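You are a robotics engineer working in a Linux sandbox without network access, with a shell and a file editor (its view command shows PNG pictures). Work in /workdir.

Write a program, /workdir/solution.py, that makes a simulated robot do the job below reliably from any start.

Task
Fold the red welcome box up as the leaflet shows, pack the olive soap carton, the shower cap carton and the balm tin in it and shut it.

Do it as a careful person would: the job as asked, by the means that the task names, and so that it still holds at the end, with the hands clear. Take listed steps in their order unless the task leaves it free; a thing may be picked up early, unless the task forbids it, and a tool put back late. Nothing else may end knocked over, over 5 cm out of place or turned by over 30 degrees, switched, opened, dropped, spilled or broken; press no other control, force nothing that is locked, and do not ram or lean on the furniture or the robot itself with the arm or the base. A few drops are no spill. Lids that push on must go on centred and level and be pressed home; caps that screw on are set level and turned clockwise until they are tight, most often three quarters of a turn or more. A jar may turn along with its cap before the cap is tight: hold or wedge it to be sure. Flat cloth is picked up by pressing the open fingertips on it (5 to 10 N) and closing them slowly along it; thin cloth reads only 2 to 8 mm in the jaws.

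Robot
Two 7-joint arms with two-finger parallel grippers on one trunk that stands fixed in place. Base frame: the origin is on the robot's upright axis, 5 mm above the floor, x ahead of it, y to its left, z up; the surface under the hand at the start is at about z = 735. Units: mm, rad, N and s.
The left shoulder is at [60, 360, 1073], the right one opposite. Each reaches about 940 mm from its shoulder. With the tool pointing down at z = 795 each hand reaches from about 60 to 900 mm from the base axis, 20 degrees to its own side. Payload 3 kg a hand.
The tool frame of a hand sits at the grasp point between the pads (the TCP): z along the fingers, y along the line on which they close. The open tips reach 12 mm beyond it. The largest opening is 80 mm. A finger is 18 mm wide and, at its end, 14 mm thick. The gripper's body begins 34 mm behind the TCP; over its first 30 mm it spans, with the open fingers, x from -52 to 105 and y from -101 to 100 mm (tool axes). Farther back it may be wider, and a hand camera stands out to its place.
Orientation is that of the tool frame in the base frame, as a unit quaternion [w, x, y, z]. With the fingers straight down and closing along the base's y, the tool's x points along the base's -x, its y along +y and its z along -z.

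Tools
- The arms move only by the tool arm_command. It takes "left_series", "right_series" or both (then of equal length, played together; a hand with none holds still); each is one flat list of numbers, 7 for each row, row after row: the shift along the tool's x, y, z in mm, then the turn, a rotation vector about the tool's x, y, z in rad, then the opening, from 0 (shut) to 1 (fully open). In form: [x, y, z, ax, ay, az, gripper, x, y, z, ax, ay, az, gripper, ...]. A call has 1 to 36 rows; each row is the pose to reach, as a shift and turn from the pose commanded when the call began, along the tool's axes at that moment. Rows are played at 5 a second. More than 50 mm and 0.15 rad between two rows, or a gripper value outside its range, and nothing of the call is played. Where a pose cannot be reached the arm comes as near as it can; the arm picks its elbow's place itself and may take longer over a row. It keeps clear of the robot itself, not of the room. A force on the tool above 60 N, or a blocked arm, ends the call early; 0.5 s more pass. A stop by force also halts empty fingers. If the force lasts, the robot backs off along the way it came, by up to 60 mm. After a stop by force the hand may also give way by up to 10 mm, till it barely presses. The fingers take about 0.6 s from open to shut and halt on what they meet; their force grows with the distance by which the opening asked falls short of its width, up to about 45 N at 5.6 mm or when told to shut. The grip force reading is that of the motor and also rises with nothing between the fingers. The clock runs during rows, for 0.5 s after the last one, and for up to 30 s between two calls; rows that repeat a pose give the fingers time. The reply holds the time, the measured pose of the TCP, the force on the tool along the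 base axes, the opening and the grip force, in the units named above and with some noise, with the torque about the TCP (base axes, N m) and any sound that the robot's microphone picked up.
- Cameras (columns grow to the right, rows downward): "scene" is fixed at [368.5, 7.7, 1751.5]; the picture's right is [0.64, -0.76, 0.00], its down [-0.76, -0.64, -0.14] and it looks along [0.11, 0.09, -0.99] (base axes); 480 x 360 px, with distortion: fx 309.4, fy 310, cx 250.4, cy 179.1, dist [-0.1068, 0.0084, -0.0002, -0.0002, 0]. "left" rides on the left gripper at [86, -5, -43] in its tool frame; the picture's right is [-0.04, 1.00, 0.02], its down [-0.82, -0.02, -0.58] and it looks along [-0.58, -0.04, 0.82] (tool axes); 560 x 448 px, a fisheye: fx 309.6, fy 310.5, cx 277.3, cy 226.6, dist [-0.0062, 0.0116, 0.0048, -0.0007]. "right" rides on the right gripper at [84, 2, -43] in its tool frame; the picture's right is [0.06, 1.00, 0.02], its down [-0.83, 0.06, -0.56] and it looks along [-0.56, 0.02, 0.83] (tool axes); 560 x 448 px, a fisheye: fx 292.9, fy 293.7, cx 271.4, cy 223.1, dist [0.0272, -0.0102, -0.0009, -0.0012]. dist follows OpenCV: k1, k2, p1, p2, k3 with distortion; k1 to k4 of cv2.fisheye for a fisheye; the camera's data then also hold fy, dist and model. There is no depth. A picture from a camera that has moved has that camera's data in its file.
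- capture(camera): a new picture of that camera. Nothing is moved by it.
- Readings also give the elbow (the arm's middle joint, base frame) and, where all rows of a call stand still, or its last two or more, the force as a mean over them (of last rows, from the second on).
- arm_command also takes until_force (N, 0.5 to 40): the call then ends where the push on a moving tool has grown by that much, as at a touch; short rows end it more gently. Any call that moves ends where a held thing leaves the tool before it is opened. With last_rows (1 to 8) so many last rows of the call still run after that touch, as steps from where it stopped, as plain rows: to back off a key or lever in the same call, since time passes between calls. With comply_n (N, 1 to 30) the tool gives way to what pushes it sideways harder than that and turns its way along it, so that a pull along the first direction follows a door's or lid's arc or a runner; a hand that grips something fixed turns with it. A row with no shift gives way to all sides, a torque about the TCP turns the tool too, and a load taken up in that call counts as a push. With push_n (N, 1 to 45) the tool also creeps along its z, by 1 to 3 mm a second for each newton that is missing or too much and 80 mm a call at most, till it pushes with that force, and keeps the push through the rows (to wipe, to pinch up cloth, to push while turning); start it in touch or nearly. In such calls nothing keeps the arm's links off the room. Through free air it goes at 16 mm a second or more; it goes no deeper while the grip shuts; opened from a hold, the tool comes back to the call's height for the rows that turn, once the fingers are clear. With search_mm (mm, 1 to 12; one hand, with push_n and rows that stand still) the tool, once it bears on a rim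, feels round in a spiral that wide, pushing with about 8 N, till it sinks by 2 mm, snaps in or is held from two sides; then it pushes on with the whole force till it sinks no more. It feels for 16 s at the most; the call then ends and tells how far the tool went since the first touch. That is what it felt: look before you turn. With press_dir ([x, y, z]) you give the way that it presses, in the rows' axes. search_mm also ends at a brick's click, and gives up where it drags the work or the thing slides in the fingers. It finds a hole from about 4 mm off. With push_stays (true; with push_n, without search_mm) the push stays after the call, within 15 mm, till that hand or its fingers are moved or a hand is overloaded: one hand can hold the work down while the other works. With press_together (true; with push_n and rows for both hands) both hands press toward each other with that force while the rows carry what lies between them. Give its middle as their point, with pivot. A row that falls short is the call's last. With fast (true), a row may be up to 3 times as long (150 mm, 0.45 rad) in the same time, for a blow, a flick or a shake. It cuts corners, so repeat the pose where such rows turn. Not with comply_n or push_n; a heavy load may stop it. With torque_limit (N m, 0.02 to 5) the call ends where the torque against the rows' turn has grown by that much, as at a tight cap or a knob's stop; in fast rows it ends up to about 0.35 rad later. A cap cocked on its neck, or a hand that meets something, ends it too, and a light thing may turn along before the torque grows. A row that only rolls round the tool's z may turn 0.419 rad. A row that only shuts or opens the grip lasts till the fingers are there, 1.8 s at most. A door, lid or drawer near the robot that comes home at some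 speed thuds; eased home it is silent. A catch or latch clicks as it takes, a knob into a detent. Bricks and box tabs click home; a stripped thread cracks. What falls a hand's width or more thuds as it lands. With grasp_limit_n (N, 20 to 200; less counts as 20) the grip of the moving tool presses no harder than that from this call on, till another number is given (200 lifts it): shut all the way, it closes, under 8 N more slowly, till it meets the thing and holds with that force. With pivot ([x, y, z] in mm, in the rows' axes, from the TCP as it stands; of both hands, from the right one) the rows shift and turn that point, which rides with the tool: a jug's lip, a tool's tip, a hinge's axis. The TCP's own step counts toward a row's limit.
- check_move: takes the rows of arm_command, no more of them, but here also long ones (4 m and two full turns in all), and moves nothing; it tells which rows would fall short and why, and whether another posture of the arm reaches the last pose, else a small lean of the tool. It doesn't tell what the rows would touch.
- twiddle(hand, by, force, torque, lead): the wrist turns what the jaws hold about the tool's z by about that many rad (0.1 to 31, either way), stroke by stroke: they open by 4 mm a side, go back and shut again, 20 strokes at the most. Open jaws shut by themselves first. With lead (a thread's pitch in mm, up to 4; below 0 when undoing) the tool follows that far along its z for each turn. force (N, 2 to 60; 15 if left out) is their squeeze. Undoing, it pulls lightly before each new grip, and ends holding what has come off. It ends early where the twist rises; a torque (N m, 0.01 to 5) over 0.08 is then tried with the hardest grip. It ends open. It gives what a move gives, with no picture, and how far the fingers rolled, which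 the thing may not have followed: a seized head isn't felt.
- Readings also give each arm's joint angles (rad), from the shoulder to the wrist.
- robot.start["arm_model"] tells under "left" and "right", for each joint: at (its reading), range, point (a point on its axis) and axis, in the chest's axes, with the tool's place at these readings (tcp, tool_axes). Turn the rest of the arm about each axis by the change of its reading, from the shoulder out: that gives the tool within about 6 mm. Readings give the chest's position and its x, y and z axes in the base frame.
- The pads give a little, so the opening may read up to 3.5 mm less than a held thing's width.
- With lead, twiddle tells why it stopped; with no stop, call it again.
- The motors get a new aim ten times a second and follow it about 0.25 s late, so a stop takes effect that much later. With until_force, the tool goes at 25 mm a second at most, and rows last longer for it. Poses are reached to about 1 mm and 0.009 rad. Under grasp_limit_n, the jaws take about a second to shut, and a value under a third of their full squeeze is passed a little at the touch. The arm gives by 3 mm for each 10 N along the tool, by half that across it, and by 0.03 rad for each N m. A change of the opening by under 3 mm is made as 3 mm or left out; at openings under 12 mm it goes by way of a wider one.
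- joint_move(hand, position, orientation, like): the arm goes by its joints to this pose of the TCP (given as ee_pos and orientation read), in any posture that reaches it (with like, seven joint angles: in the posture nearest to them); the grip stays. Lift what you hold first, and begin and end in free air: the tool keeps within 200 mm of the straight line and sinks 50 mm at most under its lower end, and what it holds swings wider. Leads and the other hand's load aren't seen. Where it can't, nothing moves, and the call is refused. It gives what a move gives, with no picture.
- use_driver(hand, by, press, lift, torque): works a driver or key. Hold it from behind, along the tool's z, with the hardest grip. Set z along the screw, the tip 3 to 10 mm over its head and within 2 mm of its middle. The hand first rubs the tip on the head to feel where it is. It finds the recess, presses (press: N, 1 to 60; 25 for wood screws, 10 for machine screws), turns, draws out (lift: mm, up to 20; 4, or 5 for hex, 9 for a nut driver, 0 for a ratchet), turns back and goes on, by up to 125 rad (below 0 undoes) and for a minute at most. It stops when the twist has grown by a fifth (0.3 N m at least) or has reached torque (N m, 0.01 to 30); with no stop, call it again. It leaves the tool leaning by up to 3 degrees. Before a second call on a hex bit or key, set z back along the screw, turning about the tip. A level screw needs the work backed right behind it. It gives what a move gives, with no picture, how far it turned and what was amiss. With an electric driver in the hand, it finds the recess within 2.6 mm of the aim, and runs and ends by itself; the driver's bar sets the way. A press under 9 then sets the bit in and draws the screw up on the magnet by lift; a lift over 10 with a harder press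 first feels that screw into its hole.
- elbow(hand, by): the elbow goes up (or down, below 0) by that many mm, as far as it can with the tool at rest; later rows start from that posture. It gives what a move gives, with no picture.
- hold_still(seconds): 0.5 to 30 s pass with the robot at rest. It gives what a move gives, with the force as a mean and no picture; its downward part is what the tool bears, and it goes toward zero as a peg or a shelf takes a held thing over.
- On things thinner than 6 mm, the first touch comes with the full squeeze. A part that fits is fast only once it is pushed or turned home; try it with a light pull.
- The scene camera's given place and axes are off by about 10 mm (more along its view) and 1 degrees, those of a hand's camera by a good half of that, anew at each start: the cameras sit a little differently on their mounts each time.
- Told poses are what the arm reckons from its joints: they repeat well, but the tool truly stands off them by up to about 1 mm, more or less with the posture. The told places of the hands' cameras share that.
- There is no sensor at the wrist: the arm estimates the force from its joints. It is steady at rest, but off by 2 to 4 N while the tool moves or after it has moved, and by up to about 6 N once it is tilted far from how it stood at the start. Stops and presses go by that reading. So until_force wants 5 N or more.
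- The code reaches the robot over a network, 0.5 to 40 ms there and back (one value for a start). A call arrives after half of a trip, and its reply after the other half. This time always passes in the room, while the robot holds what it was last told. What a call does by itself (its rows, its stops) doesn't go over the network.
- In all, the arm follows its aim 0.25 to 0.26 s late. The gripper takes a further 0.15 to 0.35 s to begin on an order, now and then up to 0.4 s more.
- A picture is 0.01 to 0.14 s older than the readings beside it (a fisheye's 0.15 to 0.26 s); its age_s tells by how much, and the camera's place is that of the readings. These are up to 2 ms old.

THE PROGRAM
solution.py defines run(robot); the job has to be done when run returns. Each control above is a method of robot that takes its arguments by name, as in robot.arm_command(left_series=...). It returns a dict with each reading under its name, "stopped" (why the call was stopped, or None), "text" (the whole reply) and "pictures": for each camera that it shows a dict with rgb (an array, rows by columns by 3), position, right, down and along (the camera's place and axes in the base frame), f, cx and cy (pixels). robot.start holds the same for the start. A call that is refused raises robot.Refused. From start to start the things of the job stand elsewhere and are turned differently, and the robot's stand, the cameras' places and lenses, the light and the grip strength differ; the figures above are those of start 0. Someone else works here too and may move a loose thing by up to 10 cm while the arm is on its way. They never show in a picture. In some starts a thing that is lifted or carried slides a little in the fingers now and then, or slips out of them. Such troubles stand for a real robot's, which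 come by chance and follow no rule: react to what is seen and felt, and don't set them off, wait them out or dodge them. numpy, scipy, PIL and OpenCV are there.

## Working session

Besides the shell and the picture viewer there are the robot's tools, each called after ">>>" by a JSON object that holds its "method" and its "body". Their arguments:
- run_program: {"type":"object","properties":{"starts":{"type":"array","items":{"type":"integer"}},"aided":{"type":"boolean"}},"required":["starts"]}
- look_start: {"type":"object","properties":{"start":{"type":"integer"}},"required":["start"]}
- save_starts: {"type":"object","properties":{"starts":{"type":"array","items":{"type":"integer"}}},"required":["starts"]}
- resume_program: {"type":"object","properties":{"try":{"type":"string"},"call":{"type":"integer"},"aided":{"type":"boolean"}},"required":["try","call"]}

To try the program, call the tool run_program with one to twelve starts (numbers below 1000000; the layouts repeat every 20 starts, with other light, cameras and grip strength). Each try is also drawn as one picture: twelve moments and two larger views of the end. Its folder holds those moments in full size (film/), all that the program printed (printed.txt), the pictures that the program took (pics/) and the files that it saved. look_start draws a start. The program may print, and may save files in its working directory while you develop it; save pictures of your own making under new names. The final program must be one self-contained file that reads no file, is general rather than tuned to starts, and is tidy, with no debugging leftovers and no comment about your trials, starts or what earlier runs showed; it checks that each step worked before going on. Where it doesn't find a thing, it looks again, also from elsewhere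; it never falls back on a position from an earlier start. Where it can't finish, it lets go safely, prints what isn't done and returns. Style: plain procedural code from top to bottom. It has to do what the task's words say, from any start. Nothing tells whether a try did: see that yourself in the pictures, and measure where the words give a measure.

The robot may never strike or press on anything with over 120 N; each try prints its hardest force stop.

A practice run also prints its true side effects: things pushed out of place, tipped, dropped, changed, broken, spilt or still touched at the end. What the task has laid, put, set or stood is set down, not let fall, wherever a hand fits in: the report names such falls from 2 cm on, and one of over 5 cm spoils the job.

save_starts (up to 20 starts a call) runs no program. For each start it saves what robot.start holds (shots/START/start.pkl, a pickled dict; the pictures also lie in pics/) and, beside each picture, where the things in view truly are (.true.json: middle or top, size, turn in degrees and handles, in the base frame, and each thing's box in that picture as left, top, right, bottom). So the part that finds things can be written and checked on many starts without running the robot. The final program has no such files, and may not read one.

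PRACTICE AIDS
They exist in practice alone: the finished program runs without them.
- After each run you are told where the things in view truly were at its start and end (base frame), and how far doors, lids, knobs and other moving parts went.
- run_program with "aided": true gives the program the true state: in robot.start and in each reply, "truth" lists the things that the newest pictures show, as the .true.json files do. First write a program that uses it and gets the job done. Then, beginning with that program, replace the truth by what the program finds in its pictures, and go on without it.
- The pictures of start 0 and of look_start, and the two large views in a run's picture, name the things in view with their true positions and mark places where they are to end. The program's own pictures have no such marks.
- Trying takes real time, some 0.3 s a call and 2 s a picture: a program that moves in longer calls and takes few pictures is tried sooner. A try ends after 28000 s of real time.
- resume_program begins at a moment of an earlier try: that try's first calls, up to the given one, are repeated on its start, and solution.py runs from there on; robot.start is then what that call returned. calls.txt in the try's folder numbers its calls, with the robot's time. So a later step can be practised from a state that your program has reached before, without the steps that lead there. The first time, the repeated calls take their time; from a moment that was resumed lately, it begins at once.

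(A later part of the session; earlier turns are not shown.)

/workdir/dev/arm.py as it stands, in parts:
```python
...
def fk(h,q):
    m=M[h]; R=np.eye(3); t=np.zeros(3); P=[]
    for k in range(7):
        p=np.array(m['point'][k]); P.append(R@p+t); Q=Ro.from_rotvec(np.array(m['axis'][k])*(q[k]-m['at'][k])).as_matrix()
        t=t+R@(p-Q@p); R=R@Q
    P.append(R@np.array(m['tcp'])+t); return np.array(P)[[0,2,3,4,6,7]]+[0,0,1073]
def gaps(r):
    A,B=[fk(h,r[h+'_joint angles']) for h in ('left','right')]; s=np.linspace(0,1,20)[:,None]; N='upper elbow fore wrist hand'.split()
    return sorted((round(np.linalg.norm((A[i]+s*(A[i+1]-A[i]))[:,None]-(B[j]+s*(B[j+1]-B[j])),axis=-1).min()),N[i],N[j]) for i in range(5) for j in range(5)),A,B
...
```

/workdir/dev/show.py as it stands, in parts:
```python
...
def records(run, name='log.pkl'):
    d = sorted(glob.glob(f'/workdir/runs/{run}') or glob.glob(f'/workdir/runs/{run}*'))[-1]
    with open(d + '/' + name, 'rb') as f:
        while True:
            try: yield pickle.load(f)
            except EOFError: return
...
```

```bash
cd /workdir && cat dev/show.py dev/build.py dev/arm.py dev/elb.py dev/lg.sh dev/ed.py; ls runs | tail -12
```

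```text
import sys, pickle, glob, os
exec(''.join(open(f).read() for f in sorted(glob.glob('/workdir/src/[123]0_*.py'))) + open('/workdir/dev/shim.py').read())
def records(run, name='log.pkl'):
    d = sorted(glob.glob(f'/workdir/runs/{run}') or glob.glob(f'/workdir/runs/{run}*'))[-1]
    with open(d + '/' + name, 'rb') as f:
        while True:
            try: yield pickle.load(f)
            except EOFError: return
def fmt(a, n=0): return ','.join(f'{x:.{n}f}' for x in a)
if __name__ == '__main__':
    run = sys.argv[1]; want = sys.argv[2] if len(sys.argv) > 2 else ''
    lo, hi = (map(int, want.split('-')) if want[:1].isdigit() else (0, 9999))
    exec(open('/workdir/dev/geo.py').read()); pics = []
    prev = {}; lasttag = None; pb = ''
    for r in records(run):
        take_truth(r)
        if r['call'] == 'capture': continue
        if not (lo <= r['n'] <= hi) or (want and not want[0].isdigit() and not any(r['tag'].startswith(w) for w in want.split(','))): continue
        if r['tag'] != lasttag: print('==', r['tag']); lasttag = r['tag']
        state['reply'] = r; state['box'] = r['box'] if 'yaw' in r['box'] else dict(x=0, y=0, z=0, yaw=0)
        B = turn(UP, state['box']['yaw']); s = f"{r['n']} t{r.get('t', 0):.0f}"
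        for h in HANDS:
            if h + '_ee_pos' in r and (h + '_series' in r['kw'] or np.linalg.norm(force_on(h)) > 6):
                s += f" {h[0].upper() if h + '_series' in r['kw'] else h[0]}({fmt(to_box(measured(h)[0]), 1)})F({fmt(B.T @ force_on(h))})"
                if prev.get(h) != round(measured(h)[2]): s += f'w{measured(h)[2]:.1f}'; prev[h] = round(measured(h)[2])
        if 'red welcome box' in DEV['truth']:
            b = true_box(); q = fmt(list(to_box([b['x'], b['y'], b['z']])[:2]) + [wrap(b['yaw'] - state['box']['yaw']), b['tipped']]).replace('-0', '0')
            if q != pb: s += f' box({q})'; pb = q
            for k in TRUE:
                if abs(prev.get(k, 0) - b[k]) >= 1: s += f' {ABBR[k]}{b[k]:.0f}'; prev[k] = b[k]
            s += ' [' + ' '.join(near({h: measured(h) for h in HANDS}, b)) + ']' if os.environ.get('G') else ''
            if len(sys.argv) > 3 and str(r['n']) in sys.argv[3].split(','): pics += [picture({h: measured(h) for h in HANDS}, b, v) for v in eval(sys.argv[4])]
        if r['stopped']: s += ' STOP ' + ('' if 'until_force' in r['kw'] and 'passed' not in r['stopped'] else r['stopped'][:60])
        for l in r['text'].split('\n'):
            if l and not l.startswith(('t:', 'left_', 'right_', 'chest', 'stopped in', 'stops so', 'left joints', 'right joints')): s += ' | ' + l.replace('out of reach, approached as far as the arm can', 'SHORT')[:170]
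        print(s.replace(' []', '').replace('-0,', '0,').replace('-0)', '0)'))
    if pics:
        c = 3 if len(pics) != 4 else 2; pics += [pics[0] * 0] * (-len(pics) % min(c, len(pics)))
        cv2.imwrite('/workdir/tmp/a.png', np.vstack([np.hstack(pics[i:i + c]) for i in range(0, len(pics), c)]))
"""build.py [OPTIONS [RUN TAG]]: solution.py from src + shim, with the state at TAG of RUN."""
import sys, glob, pickle, base64, zlib
src = ''.join(open(f).read() for f in sorted(glob.glob('/workdir/src/*.py')))
src += '\n' + open('/workdir/dev/shim.py').read(); saved = None
if len(sys.argv) > 2:
    sys.path.insert(0, '/workdir/dev'); from show import records
    m = [m for m in records(sys.argv[2], 'marks.pkl') if m[0] == sys.argv[3]][0]
    saved = base64.b64encode(zlib.compress(pickle.dumps(m))).decode(); print('resume at call', m[1])
src += f'\nSAVED = {saved!r}\nOPTIONS = dict({sys.argv[1] if len(sys.argv) > 1 else ""})\n'
open('/workdir/solution.py', 'w').write(src); compile(src, 'solution.py', 'exec')
import sys,pickle; sys.path.insert(0,'dev')
from show import records
import numpy as np
from scipy.spatial.transform import Rotation as Ro
M=pickle.load(open('shots/18/start.pkl','rb'))['arm_model']
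def fk(h,q):
    m=M[h]; R=np.eye(3); t=np.zeros(3); P=[]
    for k in range(7):
        p=np.array(m['point'][k]); P.append(R@p+t); Q=Ro.from_rotvec(np.array(m['axis'][k])*(q[k]-m['at'][k])).as_matrix()
        t=t+R@(p-Q@p); R=R@Q
    P.append(R@np.array(m['tcp'])+t); return np.array(P)[[0,2,3,4,6,7]]+[0,0,1073]
def gaps(r):
    A,B=[fk(h,r[h+'_joint angles']) for h in ('left','right')]; s=np.linspace(0,1,20)[:,None]; N='upper elbow fore wrist hand'.split()
    return sorted((round(np.linalg.norm((A[i]+s*(A[i+1]-A[i]))[:,None]-(B[j]+s*(B[j+1]-B[j])),axis=-1).min()),N[i],N[j]) for i in range(5) for j in range(5)),A,B
if __name__=='__main__':
    for run,n in [a.split(':') for a in sys.argv[1:]]:
        r=[r for r in records(run) if r['n']==int(n)][0]; g,A,B=gaps(r); print(run,n,g[:6]); print(A[2:].round().tolist(),B[2:].round().tolist())
import sys,glob,os; sys.path.insert(0,'dev')
from show import records
import numpy as np
for d in sorted(sum([glob.glob(f'runs/{a}*') for a in sys.argv[1:]],[])):
    worst={}
    for r in records(os.path.basename(d)):
        if 'right_elbow' in r:
            x,y,z=r['right_elbow']; g=min(np.hypot(max(0,250-x),max(0,y+385))-70,y+450)
            t=r['tag'].strip('+').split()[0]
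            if g<worst.get(t,(1e9,))[0]: worst[t]=(g,r['n'],x,y,r['right_joint angles'][2])
    print(os.path.basename(d),' '.join(f'{t}:{g:.0f}@{n}({x:.0f},{y:.0f},j3={j:.1f})' for t,(g,n,x,y,j) in worst.items() if g<45))
#!/bin/bash
# lg.sh RUN [pattern]
for d in /workdir/runs/$1*; do echo "== $(basename $d)"; grep -E "${2:-look|push|Error|^# (pick|down)}" $d/log.txt | sed 's/^# //; s/^look //; s/wrong 0/w/; s/share 0/s/; s/\.0\([],]\)/\1/g; s/True/E/g; s/False/t/g' | cut -c1-170; done
def sub(p,*pairs):
    import glob
    p=glob.glob('/workdir/src/'+p+'*')[0] if p[0].isdigit() else p
    s=open(p).read()
    for a,b in zip(pairs[::2],pairs[1::2]):
        assert a in s,(p,a); s=s.replace(a,b)
    open(p,'w').write(s)
def swap(p,first,nxt,text):
    import glob
    p=glob.glob('/workdir/src/'+p+'*')[0] if p[0].isdigit() else p
    s=open(p).read(); a=s.index(first); b=s.index(nxt,a+1) if nxt else len(s)
    open(p,'w').write(s[:a]+text+s[b:])
057_start43
057_start45
057_start49
057_start52
058_start52
059_start42
059_start47
059_start48
059_start50
059_start55
059_start65
059_start72
```

```bash
cd /workdir && python3 dev/show.py 059_start42 fold_back | cut -c1-260; python3 dev/show.py 059_start55 fold_back | cut -c1-260; python3 dev/elb.py 059
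```

```text
== fold_back
177 t374 L(47.4,99.8,271.1)F(-2,1,0)w80.0 R(-94.1,-353.1,268.5)F(-1,1,-2)w80.0 box(2,1,0,0) S+89 S-89 FE+90 FE-90 BE+86 BE-86 FW89 WT89 IW90 STOP stopped in row 20 (right hand): the arm was blocked (forearm | the right forearm leant on something, up to 17 N
178 t375 R(-94.1,-353.1,268.5)F(-1,1,-2) | the right forearm leant on something, up to 10 N
179 t376 R(-94.1,-353.1,268.5)F(-1,1,-2) | the right forearm leant on something, up to 4 N
180 t377 L(47.2,99.9,271.1)F(-1,1,0) | the right forearm leant on something, up to 5 N
181 t378 L(47.2,99.9,271.1)F(-1,1,0) | the right forearm leant on something, up to 5 N
182 t382 L(128.7,157.0,169.4)F(-2,1,1) R(-140.4,26.5,168.6)F(0,-1,-1) | the right forearm leant on something, up to 5 N
183 t384
184 t385
== fold_back+
187 t390 L(42.1,107.0,270.4)F(0,1,0) R(-91.8,-360.4,269.0)F(-1,0,0) STOP stopped in row 21 (right hand): the arm was blocked (forearm | the right forearm leant on something, up to 32 N
188 t391 R(-91.8,-360.1,269.5)F(0,1,-1) | the right forearm leant on something, up to 11 N
189 t392 R(-91.8,-360.1,269.5)F(0,1,-1) | the right forearm leant on something, up to 10 N
190 t394 L(42.0,107.7,270.5)F(0,1,0) | the right forearm leant on something, up to 10 N
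191 t395 L(42.0,107.7,270.5)F(0,1,0) | the right forearm leant on something, up to 10 N
192 t399 L(129.1,155.9,170.2)F(-1,0,0) R(-140.1,26.5,169.9)F(-1,0,0) | the right forearm leant on something, up to 11 N
193 t400
== fold_back++
196 t405 L(42.9,107.8,269.6)F(-1,0,1) R(-92.9,-355.9,270.8)F(-1,1,-2) STOP stopped in row 21 (right hand): the arm was blocked (forearm | the right forearm leant on something, up to 45 N
197 t406 R(-92.4,-355.6,270.7)F(-1,0,-2)
198 t408 R(-92.4,-355.6,270.7)F(-1,0,-2)
199 t409 L(43.2,107.3,269.2)F(-1,0,1)
200 t410 L(43.2,107.3,269.2)F(-1,0,1)
201 t414 L(128.7,157.2,169.8)F(-1,1,0) R(-140.8,27.0,168.3)F(0,0,-1)
202 t415
== fold_back
166 t344 L(-5.4,231.5,268.5)F(-2,-2,1)w79.9 R(-215.8,-245.7,269.7)F(-1,0,-3)w79.9 box(0,2,0,0) S+89 S-89 FE+90 FE-90 BE+86 BE-85 FW89 WT89 IW90
167 t347 R(-216.5,-245.6,469.7)F(0,0,-1)
168 t350 L(86.2,-45.3,78.4)F(-3,-3,2)w43.9
169 t351 L(86.0,-45.5,58.1)F(-2,-4,4)
170 t353 L(86.3,-25.2,28.9)F(-3,-2,3)
171 t355 L(86.3,-25.1,29.2)F(-3,-2,3)w2.6 box(-1,2,0,0)
172 t359 L(32.0,-109.1,29.3)F(-1,0,4) box(-23,-37,-35,0)
173 t364 L(87.1,97.5,95.8)F(-2,3,5) box(-1,2,-1,91) S+90 BE+90 BE-90 BW90 LID1
174 t370 l(87.2,97.8,95.9)F(-2,3,5) box(0,2,0,91)
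175 t376 L(86.5,-25.6,30.0)F(-2,-3,5) box(0,2,0,0) BE+87 BE-85 BW41
176 t377 L(86.3,-24.9,28.9)F(-1,-2,3)w29.7 box(0,3,0,0)
177 t379 L(85.9,-82.7,111.1)F(-1,-1,2)
178 t385 L(85.9,12.4,244.8)F(-1,-1,3)w79.9 R(-56.6,-209.6,407.9)F(1,-1,-2) LID-0 | right hand SHORT: row 7 (row 7: the arm would meet the other arm; short by 20.0 mm and 0.035 rad)
179 t386 R(-56.6,-209.6,408.0)F(1,-1,-2)
180 t387 R(-56.6,-209.6,408.0)F(1,-1,-2)
181 t389 L(85.8,12.7,244.9)F(1,-2,3)
182 t390 L(85.8,12.6,245.0)F(1,-2,4)
== fold_back+
183 t390 L(86.1,13.0,262.5)F(-2,-1,3) R(-56.6,-209.6,408.0)F(0,0,-1) | left hand SHORT: row 1 (row 1: the arm would meet the other arm; short by 7.0 mm and 0.0 rad)
184 t392 R(-56.6,-209.6,408.0)F(0,-1,-1)
185 t393 R(-56.6,-209.6,408.0)F(1,-1,-2)
186 t394 L(86.0,13.1,262.7)F(-2,-1,3)
187 t395 L(86.0,13.1,262.7)F(-2,-1,3)
188 t397 L(85.9,32.5,260.6)F(-1,1,2) R(-62.1,-190.9,392.7)F(-1,2,0) STOP stopped in row 3 (left hand): the arm was blocked (arm near  | left hand SHORT: row 3 (row 3: the arm would meet the other arm; short by 20.0 mm and 0.052 rad) | right hand SHORT: row 3 (
189 t398 R(-60.3,-194.0,394.5)F(1,0,-1)
190 t399 R(-60.3,-194.0,394.5)F(1,0,-1)
191 t400 L(84.9,28.5,261.6)F(0,-1,2)
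192 t401 L(85.0,28.5,261.6)F(0,-1,2)
== fold_back++
193 t402 L(85.2,28.5,262.6)F(0,-1,2) R(-60.3,-194.1,394.5)F(1,0,-1) | left hand SHORT: row 1 (row 1: the arm would meet the other arm; short by 7.0 mm and 0.0 rad)
194 t403 R(-60.3,-194.1,394.5)F(1,0,-1)
195 t404 R(-60.3,-194.1,394.5)F(1,0,-1)
196 t405 L(85.1,28.5,262.5)F(0,-1,2)
197 t406 L(85.1,28.5,262.5)F(0,-1,2)
198 t407 L(85.3,45.5,260.8)F(-2,-2,2) R(-64.0,-181.7,382.6)F(0,1,1) | left hand SHORT: row 2 (row 2: the arm would meet the other arm; short by 11.0 mm and 0.035 rad) | right hand SHORT: row 2 (row 2: the arm would meet the other arm; short by 20.0 mm and 0.03
199 t408 R(-64.6,-180.9,382.9)F(0,1,1)
200 t409 R(-64.5,-180.9,382.9)F(0,1,1)
201 t410 L(85.5,46.2,260.6)F(-2,-2,3)
202 t411 L(85.5,46.2,260.6)F(-2,-2,3)
059_start42 fold_back:43@188(120,-407,j3=-0.9)
059_start47 survey:41@13(8,-409,j3=-0.1) fold_back:32@178(75,-418,j3=-0.5)
059_start48 
059_start50 survey:25@13(-24,-425,j3=-0.1)
059_start55 fold_back:5@168(93,-445,j3=-0.7)
059_start65 fold_back:40@182(69,-410,j3=-0.4)
059_start72 survey:12@13(-25,-438,j3=-0.0) fold_back:17@157(122,-433,j3=-1.0)
```

```bash
cd /workdir && cat dev/shim.py; cat src/70_pack.py
```

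```text
# ---------------------------------------------------------------- development aids
import pickle, time, json
TRUE = {'side+':'right side','side-':'left side','front ear+':'right front ear','front ear-':'left front ear','back ear+':'right back ear','back ear-':'left back ear','front wall':'front wall','wall top':'wall top','inner wall':'inner wall','back wall':'back wall','lid':'lid','wing+':'right lid wing','wing-':'left lid wing','flap':'lid flap'}
ABBR = dict(zip(TRUE, 'S+ S- FE+ FE- BE+ BE- FW WT IW BW LID W+ W- FL'.split()))
DEV = {'truth': {}, 'live': {}, 'n': 0, 'tag': '', 'chunk': 36}
def note(*a):
    with open('log.txt', 'a') as f: print('#', *a, file=f)
def true_box():
    T = DEV['live']; b = T.get('red welcome box') or DEV['truth']['red welcome box']
    box = dict(x=b['centre'][0], y=b['centre'][1], z=DEV['z'], yaw=b['yaw'], tipped=0.0)
    for k, n in TRUE.items(): box[k] = DEV['truth'].get('red welcome box ' + n, {'now': 0.0})['now']
    def res(p):
        F = panel_frames(dict(box, x=p[0], y=p[1], yaw=p[2], tipped=p[3])); r = list(F['base'][1] - b['centre']) + [0.3 * wrap(p[2] - b['yaw']), 0.3 * (p[3] - b['tilt'])]
        for k, n in TRUE.items():
            t = T.get('red welcome box ' + n)
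            if t:
                _, c, w, _ = PANELS[k]; R, s = F[k]
                d = R.T @ (np.array(t['pivot']) - s) - [c[0], c[1], 0]
                r += [d @ [w[0], w[1], 0], d[2]] if ('ear' in k or 'wing' in k) else list(d)
        return r
    p = least_squares(res, [box['x'], box['y'], box['yaw'], b['tilt']]).x
    return dict(box, x=p[0], y=p[1], yaw=p[2], tipped=p[3])
def take_truth(r):
    if 'truth' in r:
        DEV['live'] = {t['name']: t for t in r['truth']}; DEV['truth'].update(DEV['live'])
        if 'z' not in DEV and 'red welcome box' in DEV['truth']: DEV['z'] = DEV['truth']['red welcome box']['foot_top_z'][0]
class Spy:
    def __init__(self, robot):
        self.robot = robot; self.start = robot.start; self.Refused = robot.Refused; take_truth(robot.start)
    def __getattr__(self, name):
        def call(**kw):
            r = getattr(self.robot, name)(**kw); DEV['n'] += 1; take_truth(r)
            rec = {k: v for k, v in r.items() if k != 'pictures'}
            rec.update(call=name, n=DEV['n'], tag=DEV['tag'], kw={k: (len(v) // 7 if k.endswith('series') else v) for k, v in kw.items()}, box=dict(state.get('box') or {}))
            with open('log.pkl', 'ab') as f: pickle.dump(rec, f)
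            return r
        return call
def tag(t):
    DEV['tag'] = t
    note(DEV['n'], t)
    with open('marks.pkl', 'ab') as f: pickle.dump((t, DEV['n'], {k: v for k, v in state.items() if k not in ('robot', 'reply')}, dict(DEV)), f)
_send = send
def send(rows, **options):
    c = DEV['chunk']; n = len(next(iter(rows.values())))
    if options or c >= 36: return _send(rows, **options)
    for i in range(0, n, c):
        out = _send({h: p[i:i + c] for h, p in rows.items()})
        if out != 'done': break
    return out
def true_room():
    free = np.ones((MAP_X.size, MAP_Y.size), np.uint8)
    for n, t in DEV['truth'].items():
        if 'welcome box' in n or 'size' not in t or 'centre' not in t or t['foot_top_z'][1] < DEV['z'] + 5: continue
        P = np.array([(a * t['size'][0] / 2, b * t['size'][1] / 2, 0) for a, b in ((1, 1), (-1, 1), (-1, -1), (1, -1))]) @ turn(UP, t['yaw']).T + t['centre']
        cv2.fillPoly(free, [np.round(np.stack([P[:, 1] - MAP_Y[0], P[:, 0] - MAP_X[0]], 1) / CELL).astype(np.int32)], 0)
    state['room'] = (ndimage.distance_transform_edt(free) - ndimage.distance_transform_edt(1 - free)) * CELL
    t = DEV['truth']['box leaflet']; n = level(t['yaw'] + 90)[:2]
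    state['edge'] = (n, n @ t['centre'][:2] - 96 - 385)
def begin(robot, steps):
    import zlib, base64
    state.update(robot=Spy(robot))
    if SAVED:
        m = pickle.loads(zlib.decompress(base64.b64decode(SAVED))); state.update(m[2]); DEV.update(m[3]); take_truth(robot.start); DEV['chunk'] = 36; DEV['fails'] = 0
        steps = steps[[s[1].__name__ for s in steps].index(m[0].strip('+').split()[0]):]
    DEV.update(OPTIONS)
    if 'until' in OPTIONS: steps = steps[:[s[1].__name__ for s in steps].index(OPTIONS['until']) + 1]
    return steps
def failed():
    import traceback
    note(traceback.format_exc(limit=-4)); DEV['fails'] = DEV.get('fails', 0) + 1
    if DEV['fails'] > OPTIONS.get('tolerate', 0): raise SystemExit
def seen(views, box, ranges, rough, wrong, fits):
    t = true_box() if 'red welcome box' in DEV['truth'] else state['box']
    with open('looks.pkl', 'ab') as f: pickle.dump((DEV['tag'], [dict(v, rgb=v['rgb'].astype(np.uint8)) for v in views], box, ranges, t, state['trims']), f)
    note('look', DEV['tag'], f'wrong {wrong:.3f} share {fits[0][1]:.2f} {fits[1][1]:.2f}', ' '.join(f"{ABBR.get(k, k)}={t[k]:.0f}({wrap(box[k] - t[k]):+.0f},{wrap(state['box'][k] - t[k]):+.0f})".replace('(+0,+0)', '').replace('-0', '0').replace('+0', '0') for k in ['x', 'y', 'yaw'] + list(ranges)))
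def compare():
    if 'red welcome box' not in DEV['truth']: return
    t = true_box(); b = state['box']
    print('cmp', DEV['tag'], ' '.join(f"{ABBR.get(k, k)}={t[k]:.0f}{wrap(b[k] - t[k]):+.1f}" for k in t if abs(t[k]) > 1 or abs(b[k] - t[k]) > 1))
def keep(name, value):
    DEV['kept'] = (name, value); t = DEV['tag']; tag(t + ' ' + name); DEV['tag'] = t; DEV['kept'] = None
def resumed(name):
    k = DEV.get('kept'); DEV['kept'] = None
    return k[1] if k and k[0] == name else None
# ---------------------------------------------------------------- packing

def fit_item(name, points, place):
    """Fit an item's solid to the points of its patch, which a camera at `place` casts on the plane that it lies on.

    Gives the item and how badly it fits.
    """
    ways = np.array([level(heading)[:2] for heading in range(0, 360, 10)])
    reaches = (points @ ways.T).max(axis=0)

    def misses(values, usual):
        axes = np.abs(ways @ turn(UP, values[2])[:2, :2])
        foot = ways @ values[:2] + (values[3:5].mean() if name == "balm tin" else axes @ values[3:5]) / 2
        top = foot + (foot - ways @ place[:2]) * values[5] / (place[2] - values[5])
        miss = np.maximum(foot, top) - reaches
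        if name == "balm tin":
            miss *= np.where((top > foot + 2) & (miss > 0), 0.1, 1.0)
        return np.append(np.arcsinh(miss), (values[3:] - usual) / (0.04 * usual))

    options = []
    for rarity, order in ((0, (0, 1, 2)), (5, (0, 2, 1)), (5, (1, 2, 0)))[:1 if name == "balm tin" else 3]:
        usual = np.array(ITEMS[name][0], float)[list(order)]
        for yaw in (0, 45, 90, 135):
            fit = least_squares(misses, np.concatenate([points.mean(axis=0), [yaw], usual]), args=(usual,), max_nfev=25)
            options.append(({"place": fit.x[:2], "yaw": fit.x[2], "size": fit.x[3:]}, fit.cost + rarity))
    return min(options, key=lambda option: option[1])


def patches_of(mask):
    """The cells of each patch in a mask that is about as large as one of the toiletries."""
    mask = mask.astype(np.uint8)
    patches, _ = ndimage.label(cv2.dilate(cv2.morphologyEx(mask, cv2.MORPH_OPEN, np.ones((2, 2))), np.ones((7, 7))))
    found = []
    for number, (rows, columns) in enumerate(ndimage.find_objects(patches), 1):
        patch = (patches[rows, columns] == number) & (mask[rows, columns] > 0)
        if 38 < max(patch.shape) < 150 and patch.sum() > 150:
            found.append(np.argwhere(patch) + [rows.start, columns.start])
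    return found


def showing(name, colours):
    """How strongly colours seen by the right hand's camera show an item's hue; 0 where they have another."""
    tint = tint_of(cv2.GaussianBlur(colours, (0, 0), 0.7)) - state["table tint"]["right"] - WHITE_AGAINST_TABLE
    strength = tint @ level(ITEMS[name][1])[:2]
    return strength * ((tint[..., 0] < 0.55) & (strength > cosd(33) * np.linalg.norm(tint, axis=-1)))


def find_items(view):
    """The toiletries that a view shows, by name."""
    place = eye(view)[0] - UP * (state["box"]["z"] + FLOOR)
    steps = np.arange(-1.6 * place[2], 1.6 * place[2])
    colours, seen = from_above(view, state["box"]["z"] + FLOOR, place[0] + steps, place[1] + steps)
    found = {}
    for name in ITEMS:
        strength = seen * showing(name, colours)
        patches = [place[:2] + steps[cells] for least in (0.14, 0.22, 0.32) for cells in patches_of(strength > least)]
        fits = [fit_item(name, points, place) for points in patches if on_table(points.mean(axis=0)) > 0]
        item, misfit = min(fits, key=lambda fit: fit[1], default=(None, np.inf))
        note('item', name[:4], round(misfit, 1), item and np.round([*item['place'], item['yaw'], *item['size']], 1).tolist())
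        if misfit < 24:
            found[name] = item
    return found


def gap_to(name, item, points):
    """How far level points are from an item's sides."""
    local = np.abs((points - item["place"]) @ turn(UP, item["yaw"])[:2, :2])
    if name == "balm tin":
        return np.linalg.norm(local, axis=1) - item["size"][0] / 2
    return np.linalg.norm(np.maximum(local - item["size"][:2] / 2, 0), axis=1)


def best_grip(name, items):
    """The grip that leaves the fingers most room: the hand's heading, the width gripped, the opening and that room.

    Only the item that goes into the middle of the empty box can be set down there with the jaws across its short side.
    """
    item = items[name]
    turns = range(0, 180, 15) if name == "balm tin" else (0, 90) if name == "olive soap carton" and not state["packed"] else (90,)
    options = []
    for angle in turns:
        heading = (item["yaw"] + angle - 95) % 180 + 95
        width = item["size"][0 if angle else 1]
        for play in (9, 5):
            opening = min(80, width + 2 * play)
            fingers = np.array([(x, side * (opening / 2 + y)) for x in (-9, 0, 9) for y in (0, 8, 17) for side in (-1, 1)])
            fingers = item["place"] + fingers @ turn(UP, heading)[:2, :2].T
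            room = min([(opening - width) / 2] + [gap_to(other, items[other], fingers).min() for other in items if other != name])
            options.append({"heading": heading, "width": width, "opening": opening, "room": room, "lengthwise": name == "balm tin" or angle > 0})
    return max(options, key=lambda grip: grip["room"] - abs(grip["heading"] - 170) / 100 - grip["lengthwise"])


def hover_over(name, items):
    """Bring the hand over an item, looking again till it lies where the hand is.  Gives the grip, or None if it is gone."""
    grip = best_grip(name, items)
    for _ in range(4):
        travel({"right": (np.append(items[name]["place"], state["box"]["z"] + 100), attitude(grip["heading"]), 80)}, 100)
        items = find_items(snap(["right"])[0])
        if name not in items:
            return None
        grip = dict(best_grip(name, items), place=items[name]["place"])
        if np.linalg.norm(grip["place"] - state["right"][0][:2]) < 12:
            return grip
    return None


def seek(name):
    """Look for an item from one place after the other and end above it.  Gives the grip for it."""
    for x, y in ((450, -120), (540, -90), (430, 40), (540, 60)):
        travel({"right": (np.array([x, y, state["box"]["z"] + 280]), attitude(180, (8, 0)), 80)}, 280)
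        untwist(["right"])
        items = find_items(snap(["right"])[0])
        grip = name in items and hover_over(name, items)
        if grip:
            return grip
    raise RuntimeError("the " + name + " was not found")


def carton_in_hand():
    """The middle of what the right hand's camera shows of the frail carton, from the fingertips in the tool's axes."""
    view = snap(["right"])[0]
    tip, rotation, _ = measured("right")
    cells = np.mgrid[-45:46, -45:46, -5:-4].T[0]
    shown = showing(FRAIL, colours_at(view, project(view, tip + cells @ rotation.T))) > 0.2
    note('inhand', shown.sum(), cells[shown].mean(axis=0).round(1) if shown.any() else 0, measured("right")[2], state['reply']['right_gripper_force'])
    return cells[shown].mean(axis=0) if shown.sum() > 400 else np.full(3, np.inf)


def zero_jaws():
    """Shut the empty jaws once: they move by whole millimetres from where they last gripped."""
    set_jaws("right", 0, grasp_limit_n=200)
    set_jaws("right", 80)


def lift_by(height):
    move({"right": [shifted(state["right"], height * UP)]}, speed=25, wait=1)


def grip_lightly(width):
    """Lift the frail carton a little, with the widest opening that holds it: the jaws' least squeeze can crush it."""
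    opening = min(ITEMS[FRAIL][0], key=lambda side: abs(side - width)) + 2.3
    for _ in range(5):
        before = carton_in_hand()
        if np.linalg.norm(before[:2]) > 18:
            break
        set_jaws("right", opening + 6, grasp_limit_n=200)
        opening = set_jaws("right", opening) - 0.8
        lift_by(12)
        if abs(carton_in_hand()[0] - before[0]) < 4:
            return True
        lift_by(-12)
    return False


def grip_firmly(width):
    """Lift a solid item a little.  Tells whether it is in the jaws."""
    if abs(set_jaws("right", 0, grasp_limit_n=20) - width) > 9:
        return False
    lift_by(12)
    return measured("right")[2] > 10


def pick_up(name, grip):
    low = (np.append(grip["place"], state["box"]["z"] + FLOOR + GRIP_HEIGHT), attitude(grip["heading"]), grip["opening"])
    move({"right": [shifted(low, 80 * UP), shifted(low, 50 * UP)]}, wait=2)
    if follow({"right": [shifted(low, 18 * UP)]}, speed=25, until_force=8) != "done" or feel({"right": -18 * UP}):
        lift_by(1.5)
    grip["height"] = measured("right")[0][2] - state["box"]["z"]
    note('pick', {k: np.round(v, 1).tolist() for k, v in grip.items() if k != 'lengthwise'})
    state["carrying"] = grip["height"] < FLOOR + GRIP_HEIGHT + 5 and (grip_lightly if name == FRAIL else grip_firmly)(grip["width"])
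    if not state["carrying"]:
        set_jaws("right", grip["opening"])
    move({"right": [shifted(low, 64 * UP, state["right"][2])]}, speed=80, wait=1)
    return state["carrying"]


def set_down(name, grip):
    """Carry the held item over its place in the box, lower it till it stands and let it go."""
    low = pose((ITEMS[name][2], 2 + 5 * (grip["width"] > 63), grip["height"]), attitude(180 if grip["lengthwise"] else 270), state["right"][2])
    move({"right": [shifted(low, 64 * UP)]}, speed=120, wait=2)
    settle(["right"])
    if follow({"right": [shifted(low, 26 * UP)]}, speed=25, until_force=7) == "done":
        feel({"right": -(27 if name == FRAIL else 30) * UP}, speed=8)
    note('down', to_box(measured("right")[0]), measured("right")[2])
    set_jaws("right", min(80, measured("right")[2] + 8))
    state["carrying"] = False
    rise(["right"], 100)


def lies_in_place(name):
    """Whether the newest look at the box shows something lighter than its red floor at the item's place."""
    size, _, u = ITEMS[name]
    top = to_world(np.mgrid[-12:13:4, -12:17:4, :1].T[0] + [u, 0, FLOOR + size[2]])
    colours = np.array([colours_at(view, project(view, top)) for view in state["views"]])
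    note('lies', name[:4], np.mean((redness(colours) < 0.25) & (colours[..., 1] > 20), axis=(1, 2)).round(2))
    return np.mean((redness(colours) < 0.25) & (colours[..., 1] > 20)) > 0.55


def all_are_packed():
    look({"back wall": (0, 70)}, 80)
    state["packed"] = [name for name in state["packed"] if lies_in_place(name)]
    return len(state["packed"]) == len(ITEMS)


def pack():
    """Pack the items in their order; one that a neighbour leaves no room to grip waits till the others are in."""
    put_off = []
    for _ in range(7):
        waiting = sorted((name for name in ITEMS if name not in state["packed"]), key=put_off.count)
        tag('pack ' + waiting[0][:4])
        park(HANDS)
        zero_jaws()
        grip = seek(waiting[0])
        if grip["room"] < 1 and waiting[0] not in put_off:
            put_off.append(waiting[0])
        elif pick_up(waiting[0], grip):
            set_down(waiting[0], grip)
            state["packed"].append(waiting[0])
            if len(waiting) == 1 or all_are_packed():
                break
```

```bash
cd /workdir && cat > dev/ja.py <<'E'
import sys; sys.path.insert(0,'dev')
from show import records
from arm import fk,gaps
import numpy as np
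run=sys.argv[1]; lo,hi=map(int,sys.argv[2].split('-')); h=sys.argv[3] if len(sys.argv)>3 else 'right'
for r in records(run):
    if lo<=r['n']<=hi and h+'_elbow' in r:
        q=r[h+'_joint angles']; P=fk(h,q)
        print(r['n'],r['tag'][:10],r['call'][:5],np.round(q,2).tolist(),'elb',P[2].round().astype(int).tolist(),'wr',P[3].round().astype(int).tolist(),'tcp',P[5].round().astype(int).tolist(),gaps(r)[0][0], 'LEAN' if 'leant' in r['text'] else '')
E
python3 dev/ja.py 059_start42 176-197; python3 dev/ja.py 059_start50 172-183 | grep -i -E "fold_back"; python3 dev/ja.py 059_start47 170-190 | grep fold_back; python3 dev/show.py 059_start42 177-177 | cut -c1-600
```

```text
177 fold_back arm_c [1.48, -0.29, -0.9, 2.38, -0.27, 0.96, 0.67] elb [121, -406, 1391] wr [397, -174, 1236] tcp [460, -113, 1028] (473, 'wrist', 'hand') LEAN
178 fold_back arm_c [1.48, -0.29, -0.9, 2.38, -0.27, 0.96, 0.67] elb [121, -406, 1391] wr [397, -174, 1236] tcp [460, -112, 1029] (473, 'wrist', 'hand') LEAN
179 fold_back arm_c [1.48, -0.29, -0.9, 2.38, -0.27, 0.96, 0.67] elb [121, -406, 1391] wr [397, -174, 1236] tcp [460, -112, 1029] (473, 'wrist', 'hand') LEAN
180 fold_back arm_c [1.48, -0.29, -0.9, 2.38, -0.27, 0.96, 0.67] elb [121, -406, 1391] wr [397, -174, 1236] tcp [460, -112, 1029] (473, 'wrist', 'hand') LEAN
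181 fold_back arm_c [1.48, -0.29, -0.9, 2.38, -0.27, 0.96, 0.67] elb [121, -406, 1391] wr [397, -174, 1236] tcp [460, -112, 1029] (473, 'wrist', 'hand') LEAN
182 fold_back arm_c [1.65, 0.56, -0.56, 1.75, 0.35, 0.94, 0.34] elb [85, -129, 1303] wr [270, 175, 1136] tcp [322, 244, 928] (245, 'fore', 'hand') LEAN
183 fold_back joint [1.65, 0.56, -0.56, 1.75, 0.35, 0.94, 0.34] elb [85, -129, 1303] wr [270, 175, 1136] tcp [321, 244, 928] (244, 'fore', 'hand') 
184 fold_back hold_ [1.65, 0.56, -0.56, 1.75, 0.35, 0.94, 0.34] elb [85, -129, 1303] wr [270, 175, 1136] tcp [321, 244, 928] (244, 'fore', 'hand') 
187 fold_back+ arm_c [1.47, -0.29, -0.9, 2.38, -0.28, 0.97, 0.69] elb [120, -406, 1391] wr [399, -177, 1236] tcp [463, -118, 1029] (484, 'wrist', 'hand') LEAN
188 fold_back+ arm_c [1.46, -0.29, -0.89, 2.38, -0.28, 0.97, 0.69] elb [120, -407, 1391] wr [399, -178, 1237] tcp [463, -119, 1029] (485, 'wrist', 'hand') LEAN
189 fold_back+ arm_c [1.46, -0.29, -0.89, 2.38, -0.28, 0.97, 0.69] elb [120, -407, 1391] wr [399, -178, 1237] tcp [463, -119, 1029] (485, 'wrist', 'hand') LEAN
190 fold_back+ arm_c [1.46, -0.29, -0.89, 2.38, -0.28, 0.97, 0.69] elb [120, -407, 1391] wr [399, -178, 1237] tcp [463, -119, 1029] (485, 'wrist', 'hand') LEAN
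191 fold_back+ arm_c [1.46, -0.29, -0.89, 2.38, -0.28, 0.97, 0.69] elb [120, -407, 1391] wr [399, -178, 1237] tcp [463, -119, 1029] (485, 'wrist', 'hand') LEAN
192 fold_back+ arm_c [1.64, 0.56, -0.55, 1.75, 0.35, 0.94, 0.34] elb [87, -131, 1304] wr [271, 174, 1137] tcp [321, 245, 930] (244, 'fore', 'hand') LEAN
193 fold_back+ hold_ [1.64, 0.56, -0.55, 1.75, 0.35, 0.93, 0.34] elb [87, -131, 1304] wr [271, 174, 1138] tcp [321, 245, 931] (243, 'fore', 'hand') 
196 fold_back+ arm_c [1.47, -0.29, -0.89, 2.38, -0.27, 0.97, 0.69] elb [120, -406, 1391] wr [398, -175, 1238] tcp [462, -114, 1031] (482, 'wrist', 'hand') LEAN
197 fold_back+ arm_c [1.47, -0.29, -0.89, 2.38, -0.27, 0.97, 0.69] elb [120, -406, 1391] wr [398, -174, 1238] tcp [461, -113, 1031] (479, 'wrist', 'hand') 
172 fold_back arm_c [1.13, -0.22, -0.68, 2.43, -0.17, 0.89, 0.58] elb [105, -387, 1395] wr [406, -209, 1218] tcp [481, -161, 1011] (520, 'hand', 'hand') 
173 fold_back arm_c [1.16, -0.26, -0.7, 2.4, -0.2, 0.94, 0.6] elb [101, -399, 1395] wr [407, -211, 1236] tcp [480, -160, 1029] (520, 'hand', 'hand') LEAN
174 fold_back arm_c [1.16, -0.26, -0.7, 2.4, -0.2, 0.94, 0.6] elb [101, -398, 1395] wr [407, -210, 1235] tcp [480, -160, 1029] (520, 'hand', 'hand') 
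175 fold_back arm_c [1.16, -0.26, -0.7, 2.4, -0.2, 0.94, 0.6] elb [101, -398, 1395] wr [407, -210, 1235] tcp [480, -160, 1029] (520, 'hand', 'hand') 
176 fold_back arm_c [1.16, -0.26, -0.7, 2.4, -0.2, 0.94, 0.6] elb [101, -398, 1395] wr [407, -210, 1235] tcp [480, -160, 1029] (520, 'hand', 'hand') 
177 fold_back arm_c [1.16, -0.26, -0.7, 2.4, -0.2, 0.94, 0.6] elb [101, -398, 1395] wr [407, -210, 1235] tcp [480, -160, 1029] (520, 'hand', 'hand') 
178 fold_back arm_c [1.45, 0.33, -0.37, 2.1, 0.17, 0.74, 0.37] elb [110, -189, 1347] wr [277, 82, 1118] tcp [327, 155, 911] (262, 'fore', 'hand') 
179 fold_back hold_ [1.45, 0.33, -0.37, 2.1, 0.17, 0.73, 0.37] elb [110, -189, 1347] wr [277, 82, 1117] tcp [327, 155, 910] (263, 'fore', 'hand') 
182 fold_back+ arm_c [1.14, -0.22, -0.68, 2.42, -0.17, 0.89, 0.57] elb [105, -386, 1395] wr [406, -207, 1218] tcp [480, -159, 1011] (519, 'hand', 'hand') 
183 fold_back+ arm_c [1.17, -0.26, -0.7, 2.4, -0.2, 0.95, 0.6] elb [102, -398, 1395] wr [408, -208, 1237] tcp [480, -158, 1031] (518, 'hand', 'hand') LEAN
170 fold_back arm_c [1.07, -0.35, -0.56, 2.23, -0.2, 1.21, 0.6] elb [79, -418, 1394] wr [407, -210, 1334] tcp [480, -159, 1127] (518, 'wrist', 'hand') 
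171 fold_back arm_c [1.07, -0.35, -0.56, 2.23, -0.2, 1.21, 0.6] elb [79, -418, 1394] wr [407, -210, 1334] tcp [480, -159, 1127] (518, 'wrist', 'hand') 
172 fold_back arm_c [1.36, 0.34, -0.27, 2.05, 0.13, 0.77, 0.4] elb [119, -189, 1345] wr [283, 92, 1124] tcp [329, 166, 916] (261, 'fore', 'hand') 
173 fold_back hold_ [1.36, 0.34, -0.27, 2.05, 0.13, 0.77, 0.4] elb [119, -189, 1345] wr [283, 92, 1124] tcp [329, 166, 916] (261, 'fore', 'hand') 
176 fold_back+ arm_c [1.03, -0.21, -0.58, 2.42, -0.15, 0.9, 0.56] elb [99, -383, 1396] wr [405, -207, 1223] tcp [480, -160, 1016] (519, 'wrist', 'hand') 
177 fold_back+ joint [1.03, -0.21, -0.58, 2.42, -0.15, 0.9, 0.56] elb [99, -383, 1396] wr [405, -207, 1223] tcp [480, -160, 1016] (520, 'hand', 'hand') 
178 fold_back+ arm_c [1.06, -0.36, -0.52, 2.02, -0.18, 1.44, 0.6] elb [75, -418, 1394] wr [408, -210, 1423] tcp [480, -161, 1216] (525, 'wrist', 'hand') 
179 fold_back+ arm_c [1.06, -0.36, -0.52, 2.02, -0.18, 1.44, 0.6] elb [75, -418, 1394] wr [407, -210, 1423] tcp [480, -160, 1216] (307, 'fore', 'hand') 
180 fold_back+ arm_c [1.06, -0.36, -0.52, 2.02, -0.18, 1.44, 0.6] elb [75, -418, 1394] wr [407, -210, 1423] tcp [480, -160, 1216] (318, 'fore', 'hand') 
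181 fold_back+ arm_c [1.06, -0.36, -0.52, 2.02, -0.18, 1.44, 0.6] elb [75, -418, 1394] wr [407, -210, 1423] tcp [480, -160, 1216] (346, 'fore', 'hand') 
182 fold_back+ arm_c [1.06, -0.36, -0.52, 2.02, -0.18, 1.44, 0.6] elb [75, -418, 1394] wr [407, -210, 1423] tcp [480, -160, 1216] (346, 'fore', 'hand') 
183 fold_back+ arm_c [1.06, -0.36, -0.52, 2.02, -0.18, 1.44, 0.6] elb [75, -418, 1394] wr [407, -210, 1423] tcp [480, -160, 1216] (330, 'fore', 'hand') 
184 fold_back+ arm_c [1.06, -0.36, -0.52, 2.02, -0.18, 1.44, 0.6] elb [75, -417, 1394] wr [407, -209, 1423] tcp [479, -159, 1217] (593, 'hand', 'hand') 
185 fold_back+ hold_ [1.06, -0.36, -0.52, 2.02, -0.18, 1.44, 0.6] elb [75, -417, 1394] wr [407, -209, 1423] tcp [479, -159, 1217] (593, 'hand', 'hand') 
186 fold_back+ arm_c [1.06, -0.36, -0.52, 2.02, -0.18, 1.44, 0.6] elb [75, -417, 1394] wr [407, -210, 1423] tcp [480, -160, 1217] (330, 'fore', 'hand') 
187 fold_back+ arm_c [1.06, -0.35, -0.52, 2.02, -0.18, 1.44, 0.6] elb [75, -417, 1394] wr [407, -209, 1423] tcp [480, -160, 1216] (330, 'fore', 'hand') 
188 fold_back+ arm_c [1.06, -0.35, -0.52, 2.02, -0.18, 1.44, 0.6] elb [75, -417, 1394] wr [407, -209, 1423] tcp [480, -160, 1216] (250, 'fore', 'hand') 
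189 fold_back+ arm_c [1.31, 0.3, -0.34, 1.9, 0.12, 0.96, 0.31] elb [130, -205, 1352] wr [342, 88, 1198] tcp [396, 158, 991] (255, 'fore', 'hand') 
190 fold_back+ hold_ [1.31, 0.3, -0.34, 1.9, 0.12, 0.96, 0.31] elb [130, -205, 1352] wr [342, 88, 1198] tcp [396, 158, 991] (254, 'fore', 'hand') 
== fold_back
177 t374 L(47.4,99.8,271.1)F(-2,1,0)w80.0 R(-94.1,-353.1,268.5)F(-1,1,-2)w80.0 box(2,1,0,0) S+89 S-89 FE+90 FE-90 BE+86 BE-86 FW89 WT89 IW90 STOP stopped in row 20 (right hand): the arm was blocked (forearm | the right forearm leant on something, up to 17 N
```

```bash
cd /workdir && ls runs/059_start42 runs/059_start42/film; python3 - <<'E'
import sys; sys.path.insert(0,'dev')
from show import records
for run in ('059_start42','059_start50','059_start47'):
    for r in records(run):
        if r.get('stopped') and 'blocked' in r['stopped']: print(run,r['n'],r['stopped'])
E
```

```text
runs/059_start42:
calls.txt
film
film.png
log.pkl
log.txt
looks.pkl
marks.pkl
pics
printed.txt
solution.py

runs/059_start42/film:
00_0s.png
01_24s.png
02_45s.png
03_71s.png
04_95s.png
05_115s.png
06_149s.png
07_179s.png
08_226s.png
09_289s.png
10_339s.png
11_415s.png
059_start42 177 stopped in row 20 (right hand): the arm was blocked (forearm on something outside); the commanded pose is now the measured one
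059_start42 187 stopped in row 21 (right hand): the arm was blocked (forearm on something outside); the commanded pose is now the measured one
059_start42 196 stopped in row 21 (right hand): the arm was blocked (forearm on something outside); the commanded pose is now the measured one
059_start50 173 stopped in row 2 (right hand): the arm was blocked (forearm on something outside); the commanded pose is now the measured one
059_start50 183 stopped in row 3 (right hand): the arm was blocked (forearm on something outside); the commanded pose is now the measured one
059_start50 193 stopped in row 3 (right hand): the arm was blocked (forearm on something outside); the commanded pose is now the measured one
059_start47 167 stopped in row 6 (right hand): the arm was blocked; the commanded pose is now the measured one
```

View /workdir/runs/059_start42/film.png

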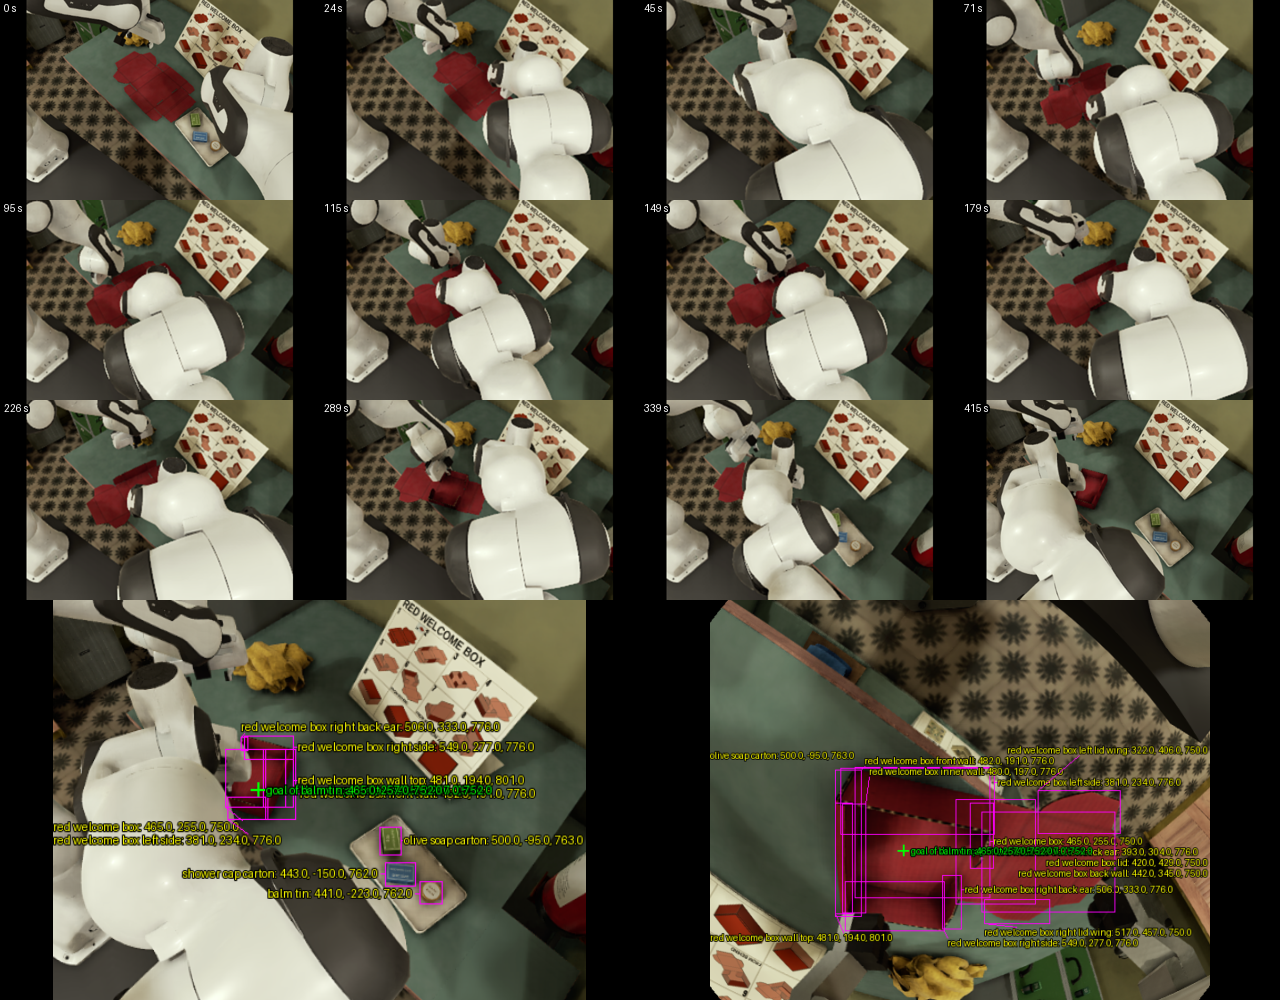

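```bash
cd /workdir && diff <(sed -n '/^def set_posture/,/^def hold_down/p;/^PARKED/p;/^ELBOW/p;/^def fold_back/,/^def back_is/p;/^def seek/,/^def carton/p' runs/057_start40/solution.py) <(sed -n '/^def set_posture/,/^def hold_down/p;/^PARKED/p;/^ELBOW/p;/^def fold_back/,/^def back_is/p;/^def seek/,/^def carton/p' solution.py); sed -n '/^def set_posture/,/^def hold_down/p' runs/057_start40/solution.py; python3 - <<'E'
import sys,glob,os; sys.path.insert(0,'dev')
from show import records
from arm import fk
import numpy as np
for d in sorted(glob.glob('runs/0[3-5]*')):
    if not os.path.exists(d+'/log.pkl'): continue
    last=-9
    for r in records(os.path.basename(d)):
        if 'leant' in r.get('text','') or 'blocked' in (r.get('stopped') or ''):
            if r['n']>last+3 and 'right_elbow' in r:
                print(os.path.basename(d),int(d.split('start')[1])%20,r['n'],r['tag'][:10],np.round(r['right_joint angles'][:5],2).tolist(),np.round(r['right_elbow']).tolist(),np.round(r['right_ee_pos']).tolist(),(r.get('stopped') or '')[18:80])
            last=r['n']
E
```

```text
1c1
< PARKED = {"left": (470.0, 360.0), "right": (360.0, -215.0)}
---
> PARKED = {"left": (470.0, 360.0), "right": (480.0, -160.0)}
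34a35
>     rise(["right"], 200)
def set_posture(hand, like):
    """With the hand staying where it is, bring the arm into the posture nearest to these joint angles."""
    tip, rotation, _ = state[hand]
    try:
        state["reply"] = state["robot"].joint_move(hand=hand, position=(tip - TIP * rotation[:, 2]).tolist(), like=like,
                                                   orientation=np.roll(Rotation.from_matrix(rotation).as_quat(), 1).tolist())
        state[hand] = measured(hand)
    except state["robot"].Refused:
        print("The", hand, "arm keeps its posture.")


def untwist(hands):
    """Bring arms whose joints have wandered back into their usual posture, which keeps the right elbow in, off the room's walls."""
    for hand in hands:
        angles = state["reply"][hand + "_joint angles"]
        swing = np.radians(bearing(state[hand][0][:2] - SHOULDER[hand]))
        usual = [float(swing) + ELBOW_TUCK[hand], 0.1, -ELBOW_TUCK[hand], angles[3], 0.0, angles[5], angles[6]]
        if np.abs(np.subtract(angles, usual))[[0, 2, 4]].max() > 0.4:
            set_posture(hand, usual)


def park(hands):
    """Take hands up to their own sides."""
    travel({hand: (np.append(PARKED[hand], state["box"]["z"] + 270), attitude(180), 80) for hand in hands}, 270)
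    untwist(hands)


def hold_down(hand, force, by=np.zeros(3)):
037_start5 5 24 items [0.25, 0.59, 0.08, 1.88, -0.06] [294.0, -294.0, 1291.0] [662.0, -159.0, 835.0] (right hand): the arm was blocked (forearm on something outsid
039_start5 5 91 fold_ears [-0.09, 0.61, 0.78, 2.17, -0.09] [293.0, -322.0, 1299.0] [478.0, 42.0, 843.0] (right hand): the arm was blocked; the commanded pose is now t
047_start45 5 81 fold_ears [0.01, 0.33, 0.56, 2.39, -0.3] [229.0, -315.0, 1349.0] [482.0, -58.0, 851.0] right hand): the arm was blocked (forearm on something outside
047_start45 5 90 fold_ears+ [-0.03, 0.37, 0.57, 2.37, -0.36] [240.0, -321.0, 1343.0] [491.0, -66.0, 843.0] 
057_start45 5 352 shut [1.5, -0.51, -1.1, 2.67, -0.04] [125.0, -487.0, 1367.0] [441.0, -128.0, 988.0] (right hand): the arm was blocked; the commanded pose is now t
057_start49 9 362 shut [1.17, -0.51, -0.7, 2.72, -0.07] [71.0, -472.0, 1380.0] [405.0, -135.0, 1008.0] (right hand): the arm was blocked (forearm on something outsid
057_start52 12 348 shut [2.3, -0.68, -1.7, 2.54, 0.18] [259.0, -459.0, 1312.0] [459.0, -1.0, 949.0] (right hand): the arm was blocked; the commanded pose is now t
059_start42 2 177 fold_back [1.48, -0.29, -0.9, 2.38, -0.27] [121.0, -406.0, 1391.0] [460.0, -112.0, 1029.0] (right hand): the arm was blocked (forearm on something outsid
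059_start42 2 187 fold_back+ [1.47, -0.29, -0.9, 2.38, -0.28] [120.0, -406.0, 1391.0] [464.0, -118.0, 1029.0] (right hand): the arm was blocked (forearm on something outsid
059_start42 2 196 fold_back+ [1.47, -0.29, -0.89, 2.38, -0.27] [120.0, -406.0, 1391.0] [461.0, -114.0, 1031.0] (right hand): the arm was blocked (forearm on something outsid
059_start47 7 167 fold_back [1.07, -0.34, -0.56, 2.23, -0.2] [79.0, -417.0, 1394.0] [479.0, -158.0, 1127.0] right hand): the arm was blocked; the commanded pose is now th
059_start50 10 173 fold_back [1.16, -0.26, -0.7, 2.4, -0.2] [101.0, -399.0, 1395.0] [480.0, -160.0, 1029.0] right hand): the arm was blocked (forearm on something outside
059_start50 10 183 fold_back+ [1.17, -0.26, -0.7, 2.4, -0.2] [102.0, -398.0, 1395.0] [481.0, -159.0, 1031.0] right hand): the arm was blocked (forearm on something outside
059_start50 10 193 fold_back+ [1.16, -0.26, -0.7, 2.4, -0.2] [100.0, -400.0, 1395.0] [479.0, -159.0, 1034.0] right hand): the arm was blocked (forearm on something outside
059_start55 15 188 fold_back+ [1.43, -0.24, -0.75, 2.1, -0.18] [113.0, -385.0, 1394.0] [472.0, -69.0, 1135.0] left hand): the arm was blocked (arm near the other arm); the 
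```

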